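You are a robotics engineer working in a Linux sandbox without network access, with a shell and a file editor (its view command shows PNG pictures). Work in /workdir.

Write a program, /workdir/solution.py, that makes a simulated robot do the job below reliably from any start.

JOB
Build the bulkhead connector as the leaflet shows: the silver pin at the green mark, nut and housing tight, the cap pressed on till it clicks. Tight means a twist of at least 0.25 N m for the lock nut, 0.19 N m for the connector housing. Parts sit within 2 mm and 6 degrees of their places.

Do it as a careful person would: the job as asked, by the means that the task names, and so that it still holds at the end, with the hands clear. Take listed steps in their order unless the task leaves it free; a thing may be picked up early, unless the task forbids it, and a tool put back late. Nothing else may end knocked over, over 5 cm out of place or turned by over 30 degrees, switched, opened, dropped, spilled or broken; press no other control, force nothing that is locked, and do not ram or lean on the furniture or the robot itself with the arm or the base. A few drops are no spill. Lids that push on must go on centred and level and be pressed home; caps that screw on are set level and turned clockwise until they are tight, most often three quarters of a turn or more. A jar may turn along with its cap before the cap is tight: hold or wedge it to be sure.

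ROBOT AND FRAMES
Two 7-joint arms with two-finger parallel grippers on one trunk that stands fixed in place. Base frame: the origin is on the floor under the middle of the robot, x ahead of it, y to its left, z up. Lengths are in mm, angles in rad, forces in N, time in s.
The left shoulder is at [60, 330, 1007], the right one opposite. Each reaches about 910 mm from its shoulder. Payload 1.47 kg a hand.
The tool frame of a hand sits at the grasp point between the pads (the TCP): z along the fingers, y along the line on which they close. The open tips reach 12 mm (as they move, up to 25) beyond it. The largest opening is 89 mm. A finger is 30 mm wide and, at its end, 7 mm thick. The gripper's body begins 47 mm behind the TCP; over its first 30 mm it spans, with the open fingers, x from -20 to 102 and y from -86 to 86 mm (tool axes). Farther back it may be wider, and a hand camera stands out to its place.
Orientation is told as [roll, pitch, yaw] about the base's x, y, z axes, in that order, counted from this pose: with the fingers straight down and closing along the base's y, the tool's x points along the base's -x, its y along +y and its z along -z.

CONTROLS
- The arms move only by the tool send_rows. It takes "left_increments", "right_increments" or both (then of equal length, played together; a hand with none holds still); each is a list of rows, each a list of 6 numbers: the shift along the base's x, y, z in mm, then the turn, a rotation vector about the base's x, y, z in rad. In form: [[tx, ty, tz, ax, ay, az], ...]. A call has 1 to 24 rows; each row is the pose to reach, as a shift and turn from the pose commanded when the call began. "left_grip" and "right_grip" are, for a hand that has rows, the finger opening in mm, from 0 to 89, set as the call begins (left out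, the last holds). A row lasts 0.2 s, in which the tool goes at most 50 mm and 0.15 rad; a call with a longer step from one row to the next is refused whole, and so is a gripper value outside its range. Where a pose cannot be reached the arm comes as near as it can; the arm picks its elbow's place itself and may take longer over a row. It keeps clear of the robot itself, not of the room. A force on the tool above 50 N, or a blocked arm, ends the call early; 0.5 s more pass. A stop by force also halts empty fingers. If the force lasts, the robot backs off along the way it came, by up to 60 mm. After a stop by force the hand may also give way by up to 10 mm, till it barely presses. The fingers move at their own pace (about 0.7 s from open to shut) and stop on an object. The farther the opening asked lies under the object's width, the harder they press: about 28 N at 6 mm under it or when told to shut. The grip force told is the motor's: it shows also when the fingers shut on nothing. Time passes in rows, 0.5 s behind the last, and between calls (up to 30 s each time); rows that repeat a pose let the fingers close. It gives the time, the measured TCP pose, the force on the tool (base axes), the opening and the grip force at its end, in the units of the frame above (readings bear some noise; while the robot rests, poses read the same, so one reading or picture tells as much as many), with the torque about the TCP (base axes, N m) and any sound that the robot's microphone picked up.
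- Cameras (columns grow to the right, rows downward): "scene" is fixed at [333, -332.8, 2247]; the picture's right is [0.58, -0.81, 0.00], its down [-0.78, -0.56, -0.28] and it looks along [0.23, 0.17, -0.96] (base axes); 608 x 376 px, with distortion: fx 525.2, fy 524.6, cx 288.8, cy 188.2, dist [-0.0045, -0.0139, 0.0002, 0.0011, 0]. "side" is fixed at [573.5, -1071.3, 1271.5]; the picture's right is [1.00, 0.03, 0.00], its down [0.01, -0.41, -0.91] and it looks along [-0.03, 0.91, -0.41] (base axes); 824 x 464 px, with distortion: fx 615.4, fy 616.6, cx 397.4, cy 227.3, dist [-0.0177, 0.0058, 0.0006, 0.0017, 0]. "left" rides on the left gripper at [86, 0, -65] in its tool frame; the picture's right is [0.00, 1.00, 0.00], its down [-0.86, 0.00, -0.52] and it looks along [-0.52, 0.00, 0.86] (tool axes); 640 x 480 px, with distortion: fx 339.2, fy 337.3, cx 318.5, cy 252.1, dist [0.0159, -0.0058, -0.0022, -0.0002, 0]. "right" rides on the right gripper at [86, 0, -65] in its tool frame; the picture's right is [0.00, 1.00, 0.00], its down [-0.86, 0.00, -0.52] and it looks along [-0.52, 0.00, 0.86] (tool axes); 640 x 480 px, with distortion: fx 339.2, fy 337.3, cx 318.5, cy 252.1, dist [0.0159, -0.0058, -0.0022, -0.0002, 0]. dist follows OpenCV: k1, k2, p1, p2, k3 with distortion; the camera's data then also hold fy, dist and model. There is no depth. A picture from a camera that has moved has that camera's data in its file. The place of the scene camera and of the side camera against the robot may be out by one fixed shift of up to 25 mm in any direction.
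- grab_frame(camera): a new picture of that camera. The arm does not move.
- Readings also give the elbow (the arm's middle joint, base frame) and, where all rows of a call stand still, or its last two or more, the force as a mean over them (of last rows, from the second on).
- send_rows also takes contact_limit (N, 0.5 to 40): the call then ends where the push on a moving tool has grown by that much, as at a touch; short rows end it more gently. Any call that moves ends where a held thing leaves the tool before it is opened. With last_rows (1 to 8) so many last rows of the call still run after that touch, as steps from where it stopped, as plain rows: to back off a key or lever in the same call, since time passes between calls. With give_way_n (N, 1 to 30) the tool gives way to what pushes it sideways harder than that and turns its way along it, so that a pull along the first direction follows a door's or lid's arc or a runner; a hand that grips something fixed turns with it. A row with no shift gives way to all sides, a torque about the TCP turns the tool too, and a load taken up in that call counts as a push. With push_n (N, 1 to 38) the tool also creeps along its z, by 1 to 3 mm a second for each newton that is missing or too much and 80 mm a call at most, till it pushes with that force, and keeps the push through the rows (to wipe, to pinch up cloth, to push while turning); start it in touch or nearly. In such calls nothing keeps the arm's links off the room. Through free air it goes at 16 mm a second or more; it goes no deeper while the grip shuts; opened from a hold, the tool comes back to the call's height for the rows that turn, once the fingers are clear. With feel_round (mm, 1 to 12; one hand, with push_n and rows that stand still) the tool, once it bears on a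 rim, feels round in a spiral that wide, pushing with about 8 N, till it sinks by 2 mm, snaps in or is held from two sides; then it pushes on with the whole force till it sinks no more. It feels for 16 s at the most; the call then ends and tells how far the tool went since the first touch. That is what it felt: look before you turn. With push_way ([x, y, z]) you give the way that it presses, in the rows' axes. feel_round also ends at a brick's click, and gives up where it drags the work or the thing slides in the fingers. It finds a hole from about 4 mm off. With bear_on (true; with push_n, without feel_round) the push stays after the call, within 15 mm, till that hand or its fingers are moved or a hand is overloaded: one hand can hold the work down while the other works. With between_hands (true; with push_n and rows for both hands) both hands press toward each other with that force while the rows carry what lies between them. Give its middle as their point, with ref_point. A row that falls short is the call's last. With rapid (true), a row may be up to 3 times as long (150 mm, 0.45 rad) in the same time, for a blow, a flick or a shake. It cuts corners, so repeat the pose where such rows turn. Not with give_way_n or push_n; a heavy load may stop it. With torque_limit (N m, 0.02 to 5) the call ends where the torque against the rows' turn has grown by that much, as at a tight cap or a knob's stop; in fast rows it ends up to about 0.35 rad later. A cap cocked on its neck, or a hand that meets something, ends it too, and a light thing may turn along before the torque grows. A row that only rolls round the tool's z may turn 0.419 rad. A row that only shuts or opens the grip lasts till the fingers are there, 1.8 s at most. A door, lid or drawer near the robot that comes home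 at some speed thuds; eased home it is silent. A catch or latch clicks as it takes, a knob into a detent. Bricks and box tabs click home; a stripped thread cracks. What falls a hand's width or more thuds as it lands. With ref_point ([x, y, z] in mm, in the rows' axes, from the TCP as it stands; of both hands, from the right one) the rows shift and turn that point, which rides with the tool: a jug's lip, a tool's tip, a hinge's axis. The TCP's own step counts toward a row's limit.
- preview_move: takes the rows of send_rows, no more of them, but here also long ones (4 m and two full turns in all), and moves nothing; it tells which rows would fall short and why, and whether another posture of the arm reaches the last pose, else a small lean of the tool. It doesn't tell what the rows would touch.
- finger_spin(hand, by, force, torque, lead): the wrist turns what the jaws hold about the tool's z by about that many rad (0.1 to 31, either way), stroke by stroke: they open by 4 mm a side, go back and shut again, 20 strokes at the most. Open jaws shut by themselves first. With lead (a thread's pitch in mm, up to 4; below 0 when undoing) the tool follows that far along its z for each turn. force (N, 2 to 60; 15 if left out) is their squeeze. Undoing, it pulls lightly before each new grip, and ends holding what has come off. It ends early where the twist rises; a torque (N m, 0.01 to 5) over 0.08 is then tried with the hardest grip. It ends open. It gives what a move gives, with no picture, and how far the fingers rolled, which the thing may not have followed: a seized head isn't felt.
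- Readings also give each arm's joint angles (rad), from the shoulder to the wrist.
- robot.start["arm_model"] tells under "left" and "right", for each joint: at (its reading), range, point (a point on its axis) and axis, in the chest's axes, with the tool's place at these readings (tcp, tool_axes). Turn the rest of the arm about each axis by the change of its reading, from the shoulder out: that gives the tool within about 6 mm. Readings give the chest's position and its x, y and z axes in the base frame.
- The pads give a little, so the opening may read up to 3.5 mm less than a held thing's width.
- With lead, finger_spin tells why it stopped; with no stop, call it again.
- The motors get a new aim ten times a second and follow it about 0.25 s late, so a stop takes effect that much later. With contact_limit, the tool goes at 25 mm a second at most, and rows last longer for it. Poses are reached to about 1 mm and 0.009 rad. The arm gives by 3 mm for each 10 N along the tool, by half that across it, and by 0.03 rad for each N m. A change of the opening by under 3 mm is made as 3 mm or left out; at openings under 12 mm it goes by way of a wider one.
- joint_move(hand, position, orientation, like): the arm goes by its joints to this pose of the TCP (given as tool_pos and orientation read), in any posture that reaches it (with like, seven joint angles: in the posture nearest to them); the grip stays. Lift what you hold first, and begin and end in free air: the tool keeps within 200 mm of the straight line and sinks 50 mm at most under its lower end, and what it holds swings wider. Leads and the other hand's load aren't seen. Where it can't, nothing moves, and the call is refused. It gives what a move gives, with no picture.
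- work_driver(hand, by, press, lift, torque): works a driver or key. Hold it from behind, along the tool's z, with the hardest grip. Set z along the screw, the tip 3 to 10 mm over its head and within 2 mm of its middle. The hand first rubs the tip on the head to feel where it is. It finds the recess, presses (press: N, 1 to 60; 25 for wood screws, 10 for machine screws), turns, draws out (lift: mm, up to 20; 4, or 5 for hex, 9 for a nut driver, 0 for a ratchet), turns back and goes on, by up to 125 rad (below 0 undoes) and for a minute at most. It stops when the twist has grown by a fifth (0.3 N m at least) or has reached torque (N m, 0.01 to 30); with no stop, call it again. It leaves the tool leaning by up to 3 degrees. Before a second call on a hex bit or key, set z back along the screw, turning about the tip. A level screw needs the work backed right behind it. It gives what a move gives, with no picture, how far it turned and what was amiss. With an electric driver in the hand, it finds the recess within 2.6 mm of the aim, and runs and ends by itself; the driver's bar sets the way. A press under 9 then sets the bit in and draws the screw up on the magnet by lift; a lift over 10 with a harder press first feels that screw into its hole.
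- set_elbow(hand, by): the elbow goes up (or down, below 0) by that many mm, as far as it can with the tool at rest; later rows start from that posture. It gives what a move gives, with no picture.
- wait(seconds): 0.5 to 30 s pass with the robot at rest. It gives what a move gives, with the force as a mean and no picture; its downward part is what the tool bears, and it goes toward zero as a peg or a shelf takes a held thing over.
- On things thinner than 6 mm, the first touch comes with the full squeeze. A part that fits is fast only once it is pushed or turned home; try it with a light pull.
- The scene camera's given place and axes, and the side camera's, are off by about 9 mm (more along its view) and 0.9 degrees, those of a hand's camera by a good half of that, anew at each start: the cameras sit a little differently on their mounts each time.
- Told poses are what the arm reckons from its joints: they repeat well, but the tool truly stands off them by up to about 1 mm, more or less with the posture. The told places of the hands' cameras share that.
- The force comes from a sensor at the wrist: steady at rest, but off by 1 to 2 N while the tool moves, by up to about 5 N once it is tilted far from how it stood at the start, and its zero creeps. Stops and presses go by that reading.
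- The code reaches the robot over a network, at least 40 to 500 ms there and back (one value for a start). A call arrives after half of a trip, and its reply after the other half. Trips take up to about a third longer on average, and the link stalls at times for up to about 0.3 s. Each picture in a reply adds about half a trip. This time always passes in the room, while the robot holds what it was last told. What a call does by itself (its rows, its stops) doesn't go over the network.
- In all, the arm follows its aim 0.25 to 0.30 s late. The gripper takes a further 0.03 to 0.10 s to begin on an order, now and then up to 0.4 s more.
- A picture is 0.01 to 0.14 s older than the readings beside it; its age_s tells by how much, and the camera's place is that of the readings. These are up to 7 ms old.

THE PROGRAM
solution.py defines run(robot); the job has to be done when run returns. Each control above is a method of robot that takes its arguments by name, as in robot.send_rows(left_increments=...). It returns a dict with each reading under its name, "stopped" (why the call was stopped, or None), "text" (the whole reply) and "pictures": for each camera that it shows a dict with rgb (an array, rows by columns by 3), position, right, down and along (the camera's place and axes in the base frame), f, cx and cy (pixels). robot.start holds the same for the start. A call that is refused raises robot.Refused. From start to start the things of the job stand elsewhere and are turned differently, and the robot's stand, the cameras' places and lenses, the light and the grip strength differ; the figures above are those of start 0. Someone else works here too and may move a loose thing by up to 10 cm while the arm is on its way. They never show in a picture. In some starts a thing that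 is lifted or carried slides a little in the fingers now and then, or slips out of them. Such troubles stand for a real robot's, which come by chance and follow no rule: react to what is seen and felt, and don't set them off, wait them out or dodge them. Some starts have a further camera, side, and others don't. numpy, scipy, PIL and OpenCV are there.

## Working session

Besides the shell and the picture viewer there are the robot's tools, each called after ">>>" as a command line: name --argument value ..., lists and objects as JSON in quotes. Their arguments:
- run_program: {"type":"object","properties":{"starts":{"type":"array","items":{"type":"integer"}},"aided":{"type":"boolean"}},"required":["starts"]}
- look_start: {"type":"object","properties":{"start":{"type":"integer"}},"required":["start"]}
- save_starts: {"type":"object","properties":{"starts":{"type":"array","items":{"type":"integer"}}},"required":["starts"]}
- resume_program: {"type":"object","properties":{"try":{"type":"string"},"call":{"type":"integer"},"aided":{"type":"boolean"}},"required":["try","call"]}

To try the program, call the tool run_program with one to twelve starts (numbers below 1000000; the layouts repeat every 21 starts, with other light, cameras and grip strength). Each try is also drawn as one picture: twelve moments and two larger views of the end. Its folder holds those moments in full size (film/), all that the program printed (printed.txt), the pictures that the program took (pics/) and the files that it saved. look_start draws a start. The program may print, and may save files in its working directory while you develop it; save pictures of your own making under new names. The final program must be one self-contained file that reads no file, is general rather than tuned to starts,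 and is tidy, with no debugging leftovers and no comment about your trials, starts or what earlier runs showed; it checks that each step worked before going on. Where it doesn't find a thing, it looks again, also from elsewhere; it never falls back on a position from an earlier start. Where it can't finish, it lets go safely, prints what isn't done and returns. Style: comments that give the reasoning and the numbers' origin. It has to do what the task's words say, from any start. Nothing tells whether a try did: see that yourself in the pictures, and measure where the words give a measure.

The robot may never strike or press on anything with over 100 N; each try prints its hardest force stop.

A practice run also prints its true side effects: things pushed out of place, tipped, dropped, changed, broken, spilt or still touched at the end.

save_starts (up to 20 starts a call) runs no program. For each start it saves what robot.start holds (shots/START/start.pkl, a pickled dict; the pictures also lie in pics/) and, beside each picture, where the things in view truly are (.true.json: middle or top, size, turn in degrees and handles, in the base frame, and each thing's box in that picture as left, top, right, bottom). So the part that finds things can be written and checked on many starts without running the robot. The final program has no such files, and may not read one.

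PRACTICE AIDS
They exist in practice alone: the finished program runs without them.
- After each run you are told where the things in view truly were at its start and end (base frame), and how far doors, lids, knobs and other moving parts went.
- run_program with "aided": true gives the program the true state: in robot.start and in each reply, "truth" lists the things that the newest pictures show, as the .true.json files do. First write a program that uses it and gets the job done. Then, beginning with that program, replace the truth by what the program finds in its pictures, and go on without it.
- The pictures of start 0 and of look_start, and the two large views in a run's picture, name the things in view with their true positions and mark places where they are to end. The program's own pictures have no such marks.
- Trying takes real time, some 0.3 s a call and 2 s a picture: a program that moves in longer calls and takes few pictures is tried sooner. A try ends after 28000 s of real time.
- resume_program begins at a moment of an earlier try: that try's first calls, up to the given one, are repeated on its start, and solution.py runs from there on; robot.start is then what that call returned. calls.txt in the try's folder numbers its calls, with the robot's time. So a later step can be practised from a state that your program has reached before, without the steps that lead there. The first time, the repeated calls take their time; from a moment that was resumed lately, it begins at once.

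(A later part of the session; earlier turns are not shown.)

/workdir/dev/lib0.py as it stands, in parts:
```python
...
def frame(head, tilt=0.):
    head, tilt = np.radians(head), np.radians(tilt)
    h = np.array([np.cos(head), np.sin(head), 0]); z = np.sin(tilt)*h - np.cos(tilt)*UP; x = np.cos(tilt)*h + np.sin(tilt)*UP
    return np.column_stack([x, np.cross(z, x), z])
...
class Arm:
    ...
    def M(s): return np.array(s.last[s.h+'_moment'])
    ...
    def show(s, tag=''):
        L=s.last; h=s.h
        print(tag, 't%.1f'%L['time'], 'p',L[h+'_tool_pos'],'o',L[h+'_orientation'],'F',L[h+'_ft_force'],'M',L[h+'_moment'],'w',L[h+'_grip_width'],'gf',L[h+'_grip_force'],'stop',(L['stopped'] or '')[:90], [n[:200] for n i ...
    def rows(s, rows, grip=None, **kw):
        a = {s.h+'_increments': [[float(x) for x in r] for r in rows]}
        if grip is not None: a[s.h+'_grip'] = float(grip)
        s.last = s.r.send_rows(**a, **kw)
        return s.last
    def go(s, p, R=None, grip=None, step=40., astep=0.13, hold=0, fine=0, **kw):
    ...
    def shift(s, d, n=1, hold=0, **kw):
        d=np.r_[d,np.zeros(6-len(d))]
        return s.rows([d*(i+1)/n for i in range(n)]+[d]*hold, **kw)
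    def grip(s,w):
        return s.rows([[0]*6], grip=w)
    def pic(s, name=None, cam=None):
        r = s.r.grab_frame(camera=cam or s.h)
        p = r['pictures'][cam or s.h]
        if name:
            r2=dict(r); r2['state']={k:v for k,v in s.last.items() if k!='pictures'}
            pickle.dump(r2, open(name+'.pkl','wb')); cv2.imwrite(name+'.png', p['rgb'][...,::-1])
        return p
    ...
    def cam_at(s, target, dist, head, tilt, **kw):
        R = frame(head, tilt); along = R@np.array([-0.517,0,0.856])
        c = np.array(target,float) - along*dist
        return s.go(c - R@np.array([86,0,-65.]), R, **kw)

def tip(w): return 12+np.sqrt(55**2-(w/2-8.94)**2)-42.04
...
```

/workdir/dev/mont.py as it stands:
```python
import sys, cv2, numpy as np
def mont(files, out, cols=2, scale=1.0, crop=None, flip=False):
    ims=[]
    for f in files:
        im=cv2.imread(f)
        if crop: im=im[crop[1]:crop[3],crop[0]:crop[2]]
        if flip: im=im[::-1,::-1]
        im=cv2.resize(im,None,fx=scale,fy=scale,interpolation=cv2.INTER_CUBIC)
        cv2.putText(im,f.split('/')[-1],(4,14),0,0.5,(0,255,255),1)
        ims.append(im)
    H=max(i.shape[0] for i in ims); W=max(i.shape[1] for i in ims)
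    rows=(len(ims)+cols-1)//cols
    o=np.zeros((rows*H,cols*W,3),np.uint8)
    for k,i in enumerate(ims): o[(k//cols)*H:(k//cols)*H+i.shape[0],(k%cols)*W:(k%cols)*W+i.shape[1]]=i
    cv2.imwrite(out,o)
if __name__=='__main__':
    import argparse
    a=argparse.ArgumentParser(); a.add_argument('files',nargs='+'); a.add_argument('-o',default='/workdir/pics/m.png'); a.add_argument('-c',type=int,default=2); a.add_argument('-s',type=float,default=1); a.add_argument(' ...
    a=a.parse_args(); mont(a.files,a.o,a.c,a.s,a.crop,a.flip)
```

View /workdir/pics/m.png

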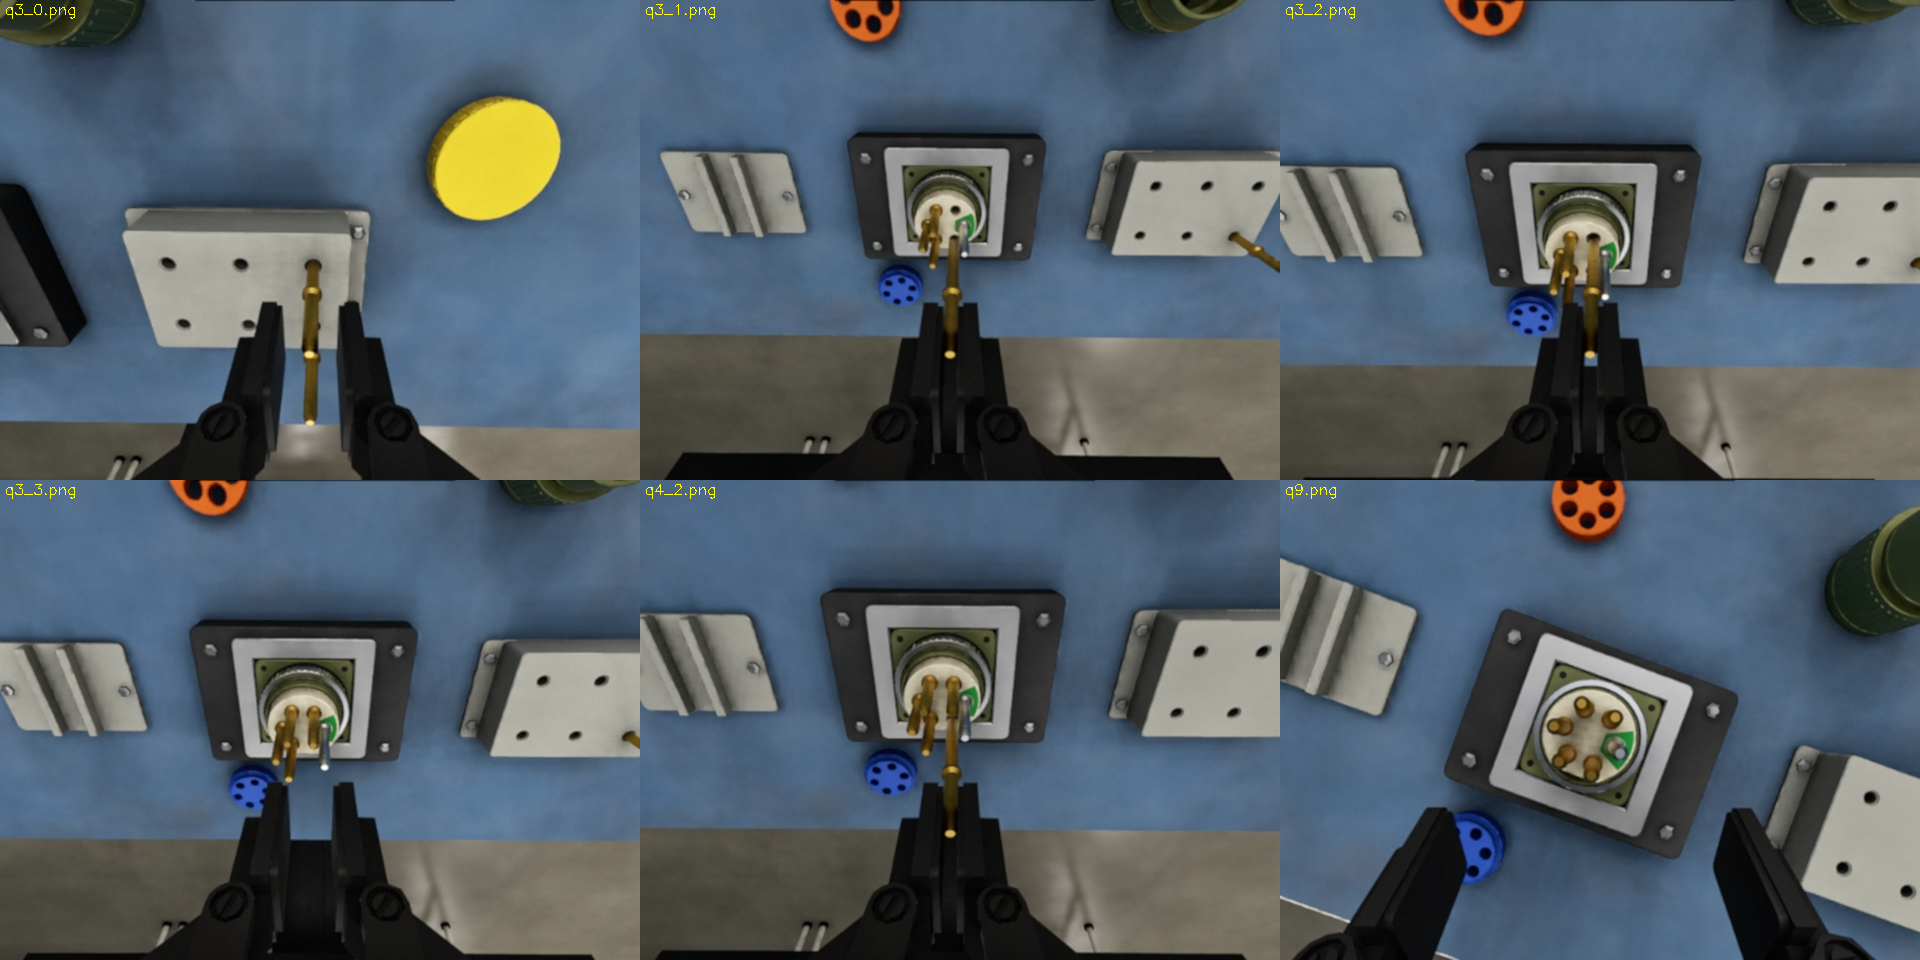

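```bash
cd /workdir; cat >> dev/lib0.py <<'EOF'
def grasp_pose(c, w, head, tilt, zlow=741.5, d=4):
    R=frame(head,tilt); h=np.array([np.cos(np.radians(head)),np.sin(np.radians(head)),0])
    d = 15 if tilt<3 else d
    corner=np.array([c[0],c[1],zlow])-d*h
    return corner-R@np.array([-15,0,tip(w)]), R
def slow(a,p,R=None):
    a.go(p,R,hold=3); a.go(p,R,hold=2)
EOF
cat > dev/ex13.py <<'EOF'
def run(robot):
    L = Arm(robot,'left'); R=Arm(robot,'right'); L.last=R.last=robot.wait(seconds=.5)
    R.go([600,-330,950],frame(0,0))
    for name,c,yaw,w,head,tilt,hh in (('seal',[792,49,740],-162,41,-21,22,9),('upper',[577,45,740],46,41,-20,0,14)):
        p,Rg=grasp_pose(c,w,head,tilt)
        L.go(p+[0,0,130],Rg,grip=60); L.go(p+[0,0,30]); L.pic(name+'0',name); slow(L,p); L.grip(30); L.show('grip'); L.pic(name+'1',name)
        off=L.R.T@(np.array(c)-L.p)
        L.go(L.p+[0,0,110],step=25); L.pic(name+'2',name)
        dy=(30-yaw+30)%60-30
        R2=frame(head+dy,tilt)
        slow(L,np.array([665.3,0.3,837])-R2@off,R2); L.show('over'); L.pic(name+'3',name)
        L.shift([0,0,-48],24,contact_limit=4); L.show('down'); L.pic(name+'4',name)
        L.grip(55); L.pic(name+'5',name); L.go(L.p+[0,0,70]); L.pic(name+'6',name,'pin')
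EOF
cat dev/lib0.py dev/ex13.py > solution.py
```

```text
(no output)
```

>>> resume_program --try "015_start0" --call 332 --aided true

```text
start 0: the program ran to its end; ended at 588 s after 38 calls; force stops 0; side effects: none; picture: runs/016_start0/film.png
truly, at the start (base frame, mm): flange gasket middle [665.0, 170.0, 756.0], turned -90.0 degrees; lower insert middle [575.0, -86.0, 755.0], turned -26.0 degrees; earth pin middle [685.0, -185.0, 787.0], turned -90.0 degrees; contact pin middle [685.0, -221.0, 785.0], turned -90.0 degrees; contact pin middle [645.0, -149.0, 785.0], turned -90.0 degrees; contact pin middle [645.0, -185.0, 785.0], turned -90.0 degrees; contact pin middle [645.0, -221.0, 785.0], turned -90.0 degrees; contact pin middle [685.0, -149.0, 785.0], turned -90.0 degrees; seal disc middle [792.0, 49.0, 744.0], turned -162.0 degrees; upper insert middle [577.0, 45.0, 747.0], turned 46.0 degrees; coding ring middle [763.0, -415.0, 745.0], turned -46.0 degrees; lock nut middle [762.0, 369.0, 745.0], turned 20.0 degrees; connector housing middle [805.0, -127.0, 770.0], turned -54.0 degrees; dust cap middle [731.0, -304.0, 747.0], turned 42.0 degrees; connector shell middle [665.0, 0.0, 763.0], turned -90.0 degrees
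truly, at the end (base frame, mm): flange gasket middle [665.0, 0.0, 766.0], turned -91.0 degrees; lower insert middle [666.0, 1.0, 779.0], turned -90.0 degrees; earth pin middle [665.0, -12.0, 790.0], turned -91.0 degrees; contact pin middle [676.0, -6.0, 788.0], turned -90.0 degrees; contact pin middle [676.0, 7.0, 788.0], turned -89.0 degrees; contact pin middle [646.0, -185.0, 785.0], turned -90.0 degrees; contact pin middle [654.0, -6.0, 788.0], turned -90.0 degrees; contact pin middle [665.0, 13.0, 788.0], turned -89.0 degrees; seal disc middle [665.0, 1.0, 800.0], turned -150.0 degrees; upper insert middle [664.0, 1.0, 811.0], turned 29.0 degrees; coding ring middle [763.0, -415.0, 745.0], turned -46.0 degrees; lock nut middle [665.0, 1.0, 772.0], turned 9.0 degrees; connector housing middle [805.0, -127.0, 770.0], turned -54.0 degrees; dust cap middle [731.0, -304.0, 747.0], turned 42.0 degrees; connector shell middle [665.0, 1.0, 763.0], turned -90.0 degrees; connector leaflet middle [1015.0, -19.0, 873.0], turned -78.0 degrees
02.0] [41.0, 41.0, 9.0] yaw -146.0 tilt 0 [797.0, 806.0] {}
   TRUTH seal disc [665.0, 1.0, 800.0] [41.0, 41.0, 9.0] yaw -148.0 tilt 0 [795.0, 804.0] {}
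   TRUTH earth pin [666.0, -12.0, 790.0] [9.0, 9.0, 86.0] yaw -92.0 tilt 0 [747.0, 833.0] {}
   TRUTH contact pin [676.0, -5.0, 788.0] [9.0, 9.0, 83.0] yaw -90.0 tilt 0 [747.0, 830.0] {}
   TRUTH contact pin [676.0, 7.0, 788.0] [9.0, 9.0, 83.0] yaw -89.0 tilt 0 [747.0, 830.0] {}
   TRUTH contact pin [646.0, -185.0, 785.0] [9.0, 9.0, 83.0] yaw -90.0 tilt 0 [744.0, 827.0] {}
   TRUTH contact pin [655.0, -6.0, 788.0] [9.0, 9.0, 83.0] yaw -90.0 tilt 0 [747.0, 830.0] {}
   TRUTH contact pin [665.0, 13.0, 788.0] [9.0, 9.0, 83.0] yaw -89.0 tilt 0 [747.0, 830.0] {}
   TRUTH seal disc [665.0, 1.0, 800.0] [41.0, 41.0, 9.0] yaw -148.0 tilt 0 [795.0, 804.0] {}
   TRUTH upper insert [577.0, 45.0, 747.0] [41.0, 41.0, 14.0] yaw 46.0 tilt 0 [740.0, 754.0] {}
grip t575.0 p [576.8, 45.2, 765.4] o [0.004, -0.002, 2.794] F [0.2, 0.0, 0.7] M [0.01, 0.03, -0.02] w 41.6 gf 27.6 stop  []
   TRUTH upper insert [577.0, 46.0, 747.0] [41.0, 41.0, 14.0] yaw 46.0 tilt 0 [740.0, 754.0] {}
   TRUTH upper insert [577.0, 45.0, 857.0] [41.0, 41.0, 14.0] yaw 46.0 tilt 0 [850.0, 864.0] {}
over t581.0 p [664.0, 0.4, 862.6] o [-0.002, 0.002, 2.508] F [0.2, 0.1, 0.2] M [0.0, 0.03, -0.03] w 41.6 gf 28.0 stop  []
   TRUTH upper insert [664.0, 1.0, 844.0] [41.0, 41.0, 14.0] yaw 29.0 tilt 1 [837.0, 852.0] {}
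down t585.4 p [664.4, -0.0, 829.5] o [0.0, 0.003, 2.508] F [0.6, -0.1, 0.7] M [0.01, 0.03, -0.02] w 41.6 gf 28.5 stop stopped in row 19 (left hand): the force on the tool changed by as much as was asked; the  []
   TRUTH upper insert [664.0, 1.0, 811.0] [41.0, 41.0, 14.0] yaw 29.0 tilt 1 [804.0, 818.0] {}
   TRUTH upper insert [664.0, 1.0, 811.0] [41.0, 41.0, 14.0] yaw 29.0 tilt 0 [804.0, 818.0] {}
   TRUTH earth pin [665.0, -12.0, 790.0] [9.0, 9.0, 86.0] yaw -91.0 tilt 0 [747.0, 833.0] {}
   TRUTH contact pin [676.0, -6.0, 788.0] [9.0, 9.0, 83.0] yaw -90.0 tilt 0 [747.0, 830.0] {}
   TRUTH contact pin [676.0, 7.0, 788.0] [9.0, 9.0, 83.0] yaw -89.0 tilt 0 [747.0, 830.0] {}
   TRUTH contact pin [646.0, -185.0, 785.0] [9.0, 9.0, 83.0] yaw -90.0 tilt 0 [744.0, 827.0] {}
   TRUTH contact pin [654.0, -6.0, 788.0] [9.0, 9.0, 83.0] yaw -90.0 tilt 0 [747.0, 830.0] {}
   TRUTH contact pin [665.0, 13.0, 788.0] [9.0, 9.0, 83.0] yaw -89.0 tilt 0 [747.0, 830.0] {}
   TRUTH upper insert [664.0, 1.0, 811.0] [41.0, 41.0, 14.0] yaw 29.0 tilt 0 [804.0, 818.0] {}
```

```bash
cd /workdir/runs/016_start0; cut -c1-220 printed.txt; tail -1 calls.txt; python ../../dev/mont.py seal1.png seal3.png seal6.png upper1.png upper3.png upper6.png -c 3 -s 1
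```

```text
   TRUTH seal disc [792.0, 49.0, 744.0] [41.0, 41.0, 9.0] yaw -162.0 tilt 0 [740.0, 749.0] {}
grip t553.9 p [792.6, 48.5, 770.6] o [0.0, 0.386, 2.772] F [0.0, 0.2, 2.3] M [-0.01, 0.06, -0.03] w 34.4 gf 17.6 stop  []
   TRUTH seal disc [793.0, 49.0, 745.0] [41.0, 41.0, 9.0] yaw -162.0 tilt 0 [740.0, 749.0] {}
   TRUTH seal disc [792.0, 49.0, 854.0] [41.0, 41.0, 9.0] yaw -162.0 tilt 0 [849.0, 859.0] {}
over t559.3 p [665.6, -0.4, 867.5] o [0.004, 0.387, 2.99] F [0.2, 0.1, 0.0] M [0.0, 0.03, -0.03] w 33.9 gf 17.6 stop  []
   TRUTH seal disc [666.0, 0.0, 841.0] [41.0, 41.0, 9.0] yaw -146.0 tilt 0 [837.0, 846.0] {}
down t564.7 p [666.0, -0.8, 827.5] o [0.002, 0.386, 2.983] F [0.2, -0.1, 0.2] M [0.06, 0.05, -0.01] w 41.3 gf 27.9 stop stopped in row 23 (left hand): the force on the tool changed by as much as was asked; the  []
   TRUTH seal disc [666.0, -1.0, 802.0] [41.0, 41.0, 9.0] yaw -146.0 tilt 0 [797.0, 806.0] {}
   TRUTH seal disc [665.0, 1.0, 800.0] [41.0, 41.0, 9.0] yaw -148.0 tilt 0 [795.0, 804.0] {}
   TRUTH earth pin [666.0, -12.0, 790.0] [9.0, 9.0, 86.0] yaw -92.0 tilt 0 [747.0, 833.0] {}
   TRUTH contact pin [676.0, -5.0, 788.0] [9.0, 9.0, 83.0] yaw -90.0 tilt 0 [747.0, 830.0] {}
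   TRUTH contact pin [676.0, 7.0, 788.0] [9.0, 9.0, 83.0] yaw -89.0 tilt 0 [747.0, 830.0] {}
   TRUTH contact pin [646.0, -185.0, 785.0] [9.0, 9.0, 83.0] yaw -90.0 tilt 0 [744.0, 827.0] {}
   TRUTH contact pin [655.0, -6.0, 788.0] [9.0, 9.0, 83.0] yaw -90.0 tilt 0 [747.0, 830.0] {}
   TRUTH contact pin [665.0, 13.0, 788.0] [9.0, 9.0, 83.0] yaw -89.0 tilt 0 [747.0, 830.0] {}
   TRUTH seal disc [665.0, 1.0, 800.0] [41.0, 41.0, 9.0] yaw -148.0 tilt 0 [795.0, 804.0] {}
   TRUTH upper insert [577.0, 45.0, 747.0] [41.0, 41.0, 14.0] yaw 46.0 tilt 0 [740.0, 754.0] {}
grip t575.0 p [576.8, 45.2, 765.4] o [0.004, -0.002, 2.794] F [0.2, 0.0, 0.7] M [0.01, 0.03, -0.02] w 41.6 gf 27.6 stop  []
   TRUTH upper insert [577.0, 46.0, 747.0] [41.0, 41.0, 14.0] yaw 46.0 tilt 0 [740.0, 754.0] {}
   TRUTH upper insert [577.0, 45.0, 857.0] [41.0, 41.0, 14.0] yaw 46.0 tilt 0 [850.0, 864.0] {}
over t581.0 p [664.0, 0.4, 862.6] o [-0.002, 0.002, 2.508] F [0.2, 0.1, 0.2] M [0.0, 0.03, -0.03] w 41.6 gf 28.0 stop  []
   TRUTH upper insert [664.0, 1.0, 844.0] [41.0, 41.0, 14.0] yaw 29.0 tilt 1 [837.0, 852.0] {}
down t585.4 p [664.4, -0.0, 829.5] o [0.0, 0.003, 2.508] F [0.6, -0.1, 0.7] M [0.01, 0.03, -0.02] w 41.6 gf 28.5 stop stopped in row 19 (left hand): the force on the tool changed by as much as was asked; the  []
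   TRUTH upper insert [664.0, 1.0, 811.0] [41.0, 41.0, 14.0] yaw 29.0 tilt 1 [804.0, 818.0] {}
   TRUTH upper insert [664.0, 1.0, 811.0] [41.0, 41.0, 14.0] yaw 29.0 tilt 0 [804.0, 818.0] {}
   TRUTH earth pin [665.0, -12.0, 790.0] [9.0, 9.0, 86.0] yaw -91.0 tilt 0 [747.0, 833.0] {}
   TRUTH contact pin [676.0, -6.0, 788.0] [9.0, 9.0, 83.0] yaw -90.0 tilt 0 [747.0, 830.0] {}
   TRUTH contact pin [676.0, 7.0, 788.0] [9.0, 9.0, 83.0] yaw -89.0 tilt 0 [747.0, 830.0] {}
   TRUTH contact pin [646.0, -185.0, 785.0] [9.0, 9.0, 83.0] yaw -90.0 tilt 0 [744.0, 827.0] {}
   TRUTH contact pin [654.0, -6.0, 788.0] [9.0, 9.0, 83.0] yaw -90.0 tilt 0 [747.0, 830.0] {}
   TRUTH contact pin [665.0, 13.0, 788.0] [9.0, 9.0, 83.0] yaw -89.0 tilt 0 [747.0, 830.0] {}
   TRUTH upper insert [664.0, 1.0, 811.0] [41.0, 41.0, 14.0] yaw 29.0 tilt 0 [804.0, 818.0] {}
370 587.9 s grab_frame
```

View /workdir/pics/m.png

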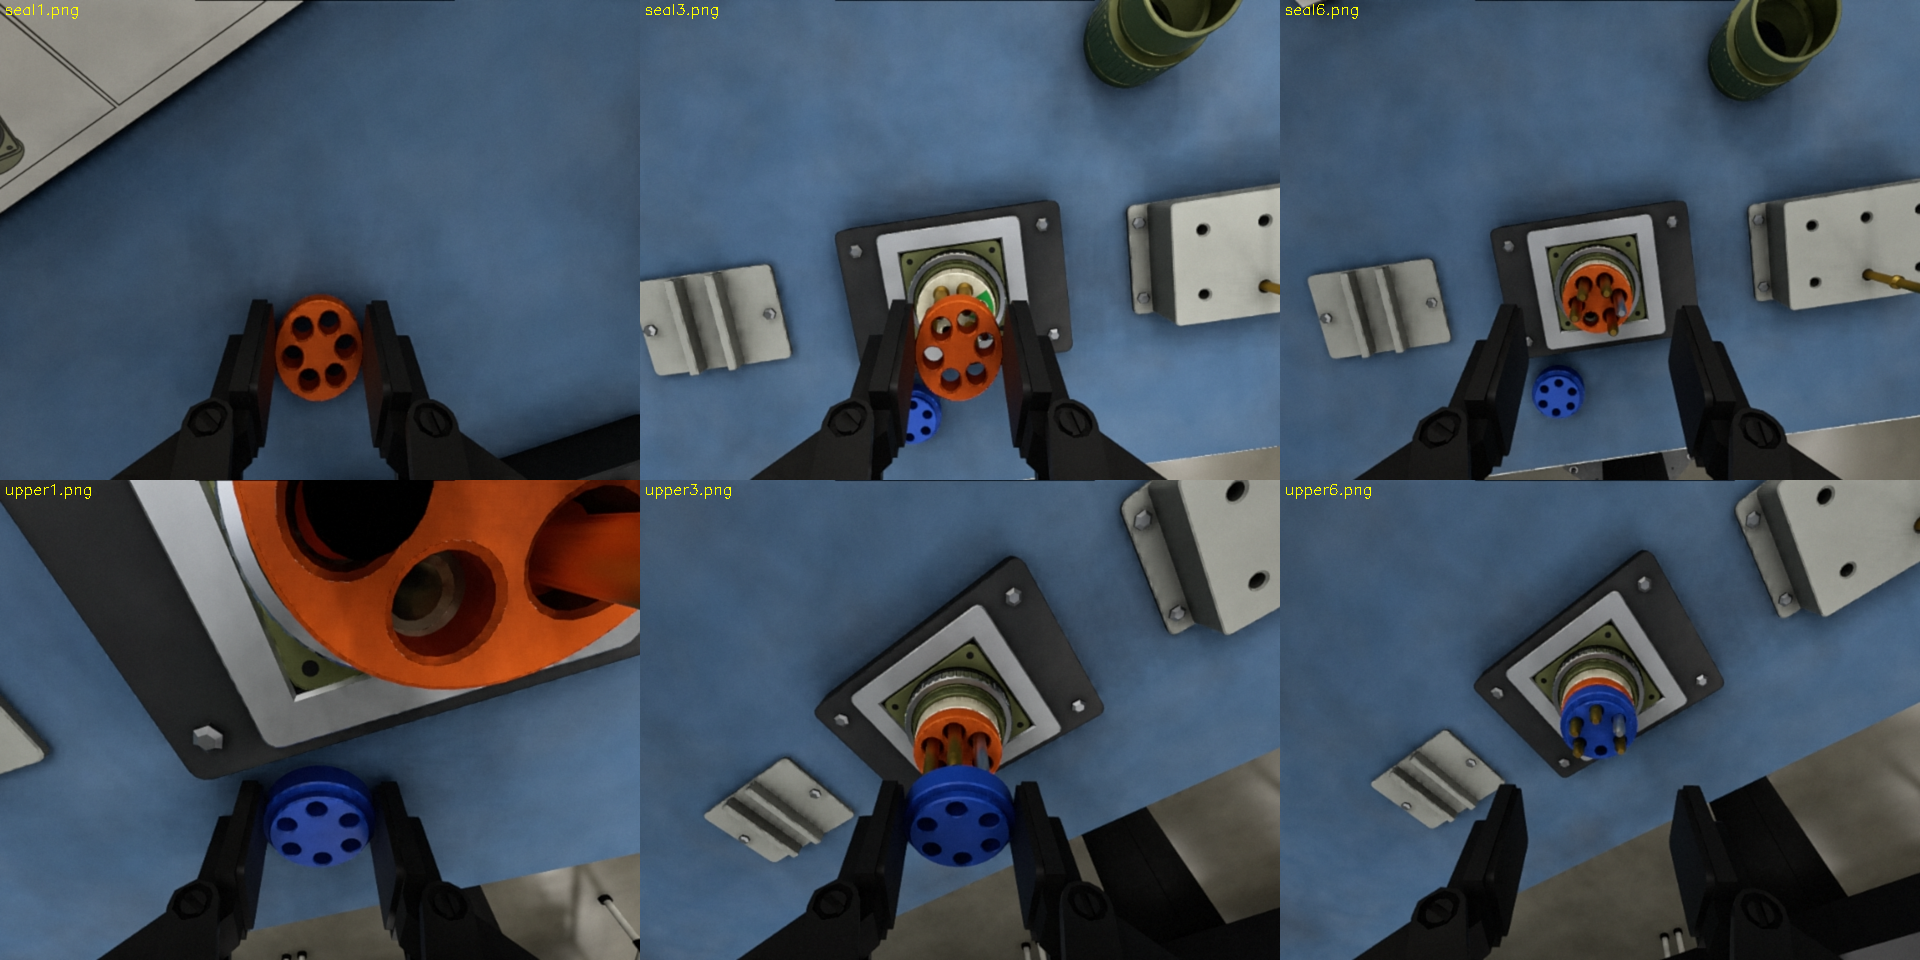

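```bash
cd /workdir/runs/004_start0; python ../../dev/mont.py misc0.png misc1.png misc2.png misc3.png misc4.png ../003_start0/pics/$(ls ../003_start0/pics | grep png | sed -n 8p) -c 3 -s 1
```

```text
(no output)
```

View /workdir/pics/m.png

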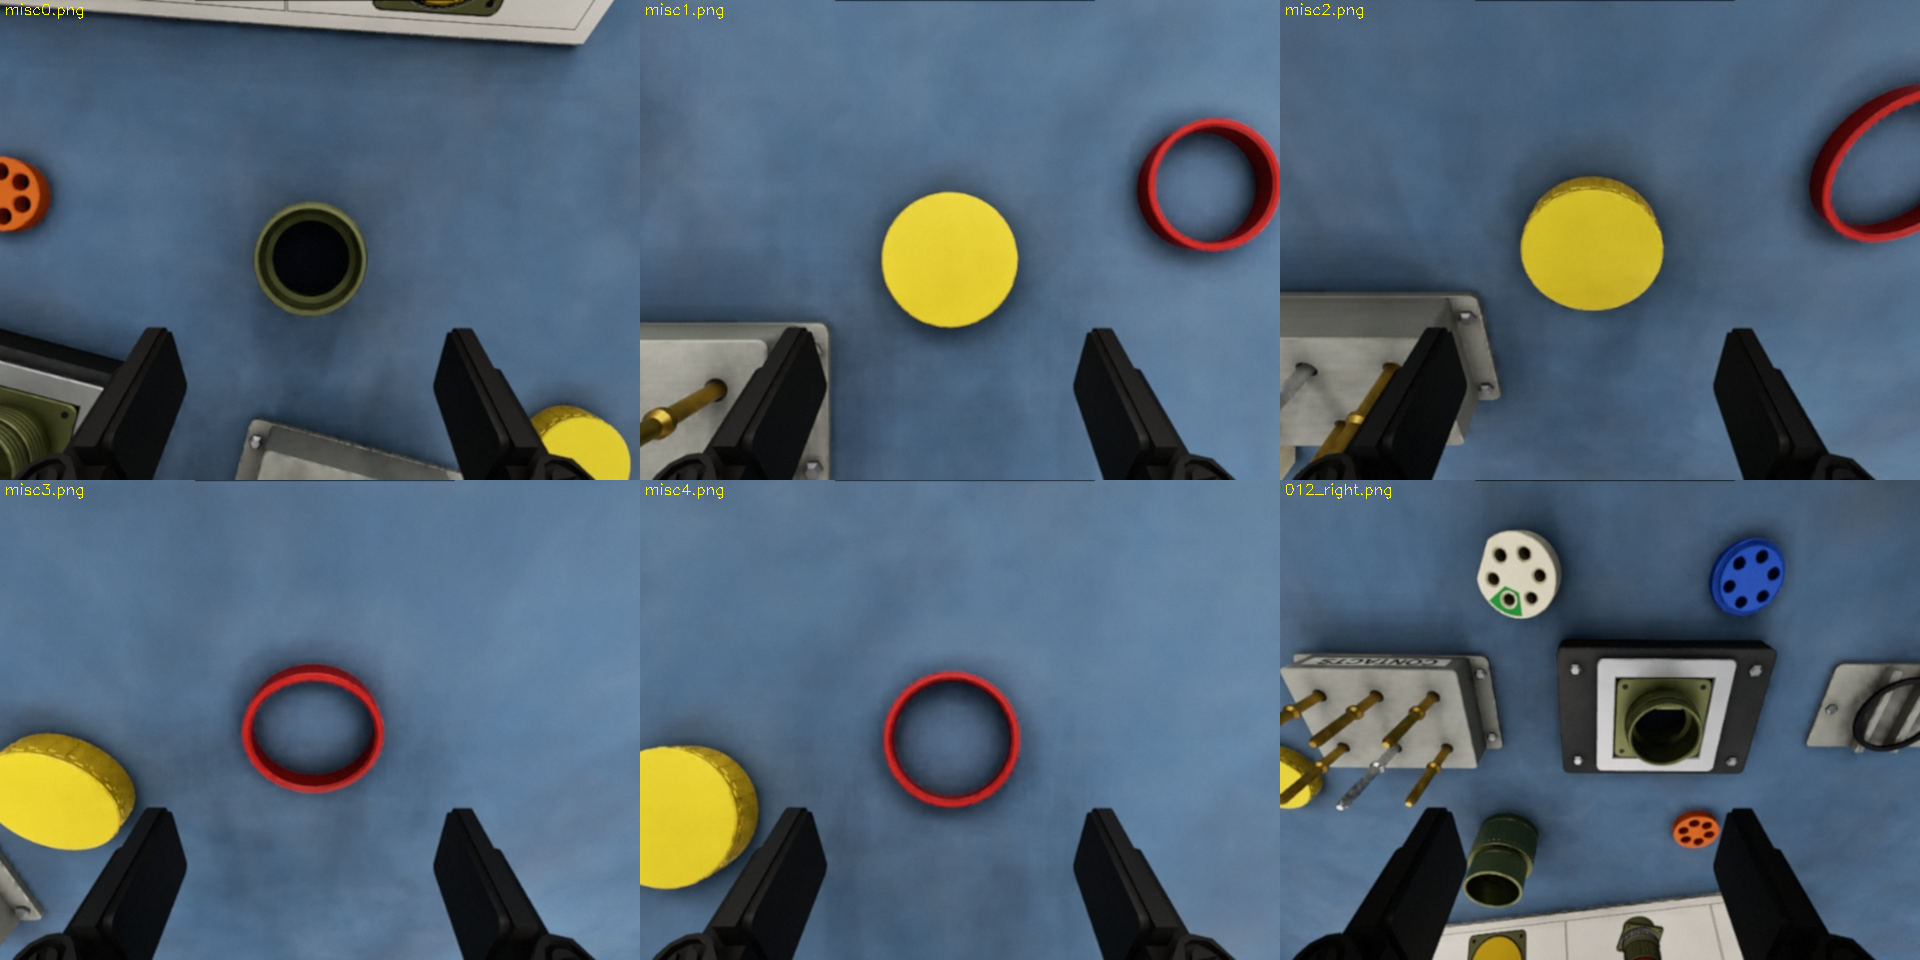

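```bash
cd /workdir; cat > dev/ex14.py <<'EOF'
def run(robot):
    L = Arm(robot,'left'); R=Arm(robot,'right'); L.last=R.last=robot.wait(seconds=.5)
    L.go([560,330,950],frame(0,0))
    R.cam_at([805,-127,770],150,15,75); R.pic('hside','housing')
    c=np.array([805,-127,740.]); p,Rg=grasp_pose(c,56,15,18,755,6)
    R.go(p+[0,0,130],Rg,grip=78); R.go(p+[0,0,60]); R.pic('h0'); slow(R,p); R.grip(45); R.show('grip'); R.pic('h1','housing')
    off=R.R.T@(c-R.p)
    R.go(R.p+[0,0,110],step=25); R.pic('h2','housing')
    slow(R,np.array([665,0.6,840])-Rg@off,Rg); R.show('over'); R.pic('h3','housing')
    R.shift([0,0,-70],24,contact_limit=4); R.show('down'); R.pic('h4','housing','upper')
    R.grip(75); R.pic('h5','housing')
    R.go(R.p+[0,0,70]); 
    for k in range(9):
        slow(R,[665,0.4,795+tip(56)],frame(110,0)); R.grip(45); R.show('grip')
        for i in range(3):
            R.rows([[0,0,-0.0318*j,0,0,-0.1*j] for j in range(1,11)],torque_limit=0.15); R.show('t%d'%i)
            if R.last['stopped']: break
        R.pic(None,'housing')
        if R.last['stopped']: break
        R.grip(70); R.go(R.p,frame(20,0))
    for i in range(14):
        R.rows([[0,0,0,0,0,-0.02]]*5); R.show('u%d'%i)
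        if i%3==2 or R.last['stopped']: R.pic(None,'housing')
        if R.M[2]>0.4: break
EOF
cat dev/lib0.py dev/ex14.py > solution.py
```

```text
(no output)
```

>>> resume_program --try "016_start0" --call 370 --aided true

```text
start 0: the program ran to its end; ended at 755 s after 98 calls; force stops 1, the hardest at 68 N; side effects: bk housing is still touched; picture: runs/017_start0/film.png
truly, at the start (base frame, mm): flange gasket middle [665.0, 170.0, 756.0], turned -90.0 degrees; lower insert middle [575.0, -86.0, 755.0], turned -26.0 degrees; earth pin middle [685.0, -185.0, 787.0], turned -90.0 degrees; contact pin middle [685.0, -221.0, 785.0], turned -90.0 degrees; contact pin middle [645.0, -149.0, 785.0], turned -90.0 degrees; contact pin middle [645.0, -185.0, 785.0], turned -90.0 degrees; contact pin middle [645.0, -221.0, 785.0], turned -90.0 degrees; contact pin middle [685.0, -149.0, 785.0], turned -90.0 degrees; seal disc middle [792.0, 49.0, 744.0], turned -162.0 degrees; upper insert middle [577.0, 45.0, 747.0], turned 46.0 degrees; coding ring middle [763.0, -415.0, 745.0], turned -46.0 degrees; lock nut middle [762.0, 369.0, 745.0], turned 20.0 degrees; connector housing middle [805.0, -127.0, 770.0], turned -54.0 degrees; dust cap middle [731.0, -304.0, 747.0], turned 42.0 degrees; connector shell middle [665.0, 0.0, 763.0], turned -90.0 degrees
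truly, at the end (base frame, mm): flange gasket middle [665.0, 0.0, 766.0], turned -91.0 degrees; lower insert middle [666.0, 0.0, 779.0], turned -91.0 degrees; earth pin middle [665.0, -12.0, 790.0], turned -92.0 degrees; contact pin middle [676.0, -6.0, 788.0], turned -91.0 degrees; contact pin middle [676.0, 6.0, 788.0], turned -90.0 degrees; contact pin middle [646.0, -185.0, 786.0], turned -90.0 degrees; contact pin middle [654.0, -6.0, 788.0], turned -91.0 degrees; contact pin middle [665.0, 13.0, 788.0], turned -90.0 degrees; seal disc middle [666.0, 0.0, 800.0], turned -151.0 degrees; upper insert middle [665.0, 0.0, 811.0], turned 29.0 degrees; coding ring middle [763.0, -415.0, 745.0], turned -46.0 degrees; lock nut middle [665.0, 0.0, 772.0], turned 9.0 degrees; connector housing middle [665.0, 0.0, 808.0], turned -52.0 degrees; dust cap middle [731.0, -304.0, 747.0], turned 42.0 degrees; connector shell middle [665.0, 0.0, 763.0], turned -91.0 degrees; connector leaflet middle [1015.0, -19.0, 873.0], turned -78.0 degrees
.9 p [665.1, 0.7, 816.9] o [-0.002, 0.002, -1.824] F [-0.6, 0.0, 0.8] M [-0.03, -0.1, 0.1] w 56.0 gf 27.9 stop  ['stops so far: 1, the hardest at 68 N']
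u2 t736.5 p [665.1, 0.7, 816.9] o [-0.001, 0.002, -1.845] F [-0.5, -0.2, 0.5] M [-0.01, -0.1, 0.21] w 56.0 gf 28.4 stop  ['stops so far: 1, the hardest at 68 N']
   TRUTH connector housing [665.0, 0.0, 808.0] [56.0, 56.0, 60.0] yaw -40.0 tilt 0 [778.0, 838.0] {}
u3 t738.3 p [665.1, 0.7, 816.9] o [-0.002, 0.002, -1.864] F [-0.5, -0.1, 0.6] M [-0.04, -0.1, 0.25] w 56.0 gf 27.9 stop  ['stops so far: 1, the hardest at 68 N']
u4 t739.9 p [665.1, 0.7, 816.8] o [-0.002, 0.002, -1.884] F [-0.3, -0.1, 0.6] M [-0.04, -0.07, 0.24] w 56.0 gf 27.9 stop  ['stops so far: 1, the hardest at 68 N']
u5 t741.5 p [665.1, 0.7, 816.8] o [-0.002, 0.002, -1.901] F [-0.3, 0.0, 0.7] M [-0.05, -0.07, 0.27] w 56.0 gf 28.0 stop  ['stops so far: 1, the hardest at 68 N']
   TRUTH connector housing [665.0, 0.0, 808.0] [56.0, 56.0, 60.0] yaw -43.0 tilt 0 [778.0, 838.0] {}
u6 t743.3 p [665.1, 0.7, 816.8] o [-0.002, 0.002, -1.92] F [-0.3, -0.2, 0.7] M [-0.01, -0.07, 0.27] w 56.0 gf 28.0 stop  ['stops so far: 1, the hardest at 68 N']
u7 t745.0 p [665.1, 0.7, 816.8] o [-0.002, 0.002, -1.939] F [-0.4, 0.1, 0.8] M [-0.06, -0.07, 0.3] w 56.0 gf 27.9 stop  ['stops so far: 1, the hardest at 68 N']
u8 t746.6 p [665.1, 0.7, 816.8] o [-0.002, 0.002, -1.957] F [-0.6, -0.1, 1.0] M [0.0, -0.1, 0.3] w 56.0 gf 28.2 stop  ['stops so far: 1, the hardest at 68 N']
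   TRUTH connector housing [665.0, 0.0, 808.0] [56.0, 56.0, 60.0] yaw -46.0 tilt 0 [778.0, 838.0] {}
u9 t748.4 p [665.1, 0.7, 816.8] o [-0.002, 0.002, -1.976] F [-0.6, -0.1, 0.8] M [-0.01, -0.09, 0.32] w 56.0 gf 27.7 stop  ['stops so far: 1, the hardest at 68 N']
u10 t750.0 p [665.1, 0.7, 816.8] o [-0.002, 0.002, -2.0] F [-0.5, 0.1, 0.8] M [-0.04, -0.09, 0.36] w 56.0 gf 28.3 stop  ['stops so far: 1, the hardest at 68 N']
u11 t751.6 p [665.1, 0.7, 816.8] o [-0.002, 0.002, -2.016] F [-0.6, 0.1, 0.7] M [-0.04, -0.1, 0.34] w 56.0 gf 27.9 stop  ['stops so far: 1, the hardest at 68 N']
   TRUTH connector housing [665.0, 0.0, 808.0] [56.0, 56.0, 60.0] yaw -50.0 tilt 0 [778.0, 838.0] {}
u12 t753.4 p [665.1, 0.7, 816.8] o [-0.002, 0.002, -2.041] F [-0.7, 0.0, 0.7] M [-0.03, -0.12, 0.36] w 56.0 gf 27.6 stop  ['stops so far: 1, the hardest at 68 N']
u13 t755.0 p [665.1, 0.7, 816.8] o [-0.002, 0.002, -2.056] F [-0.5, 0.0, 0.9] M [-0.04, -0.08, 0.33] w 56.0 gf 28.0 stop  ['stops so far: 1, the hardest at 68 N']
```

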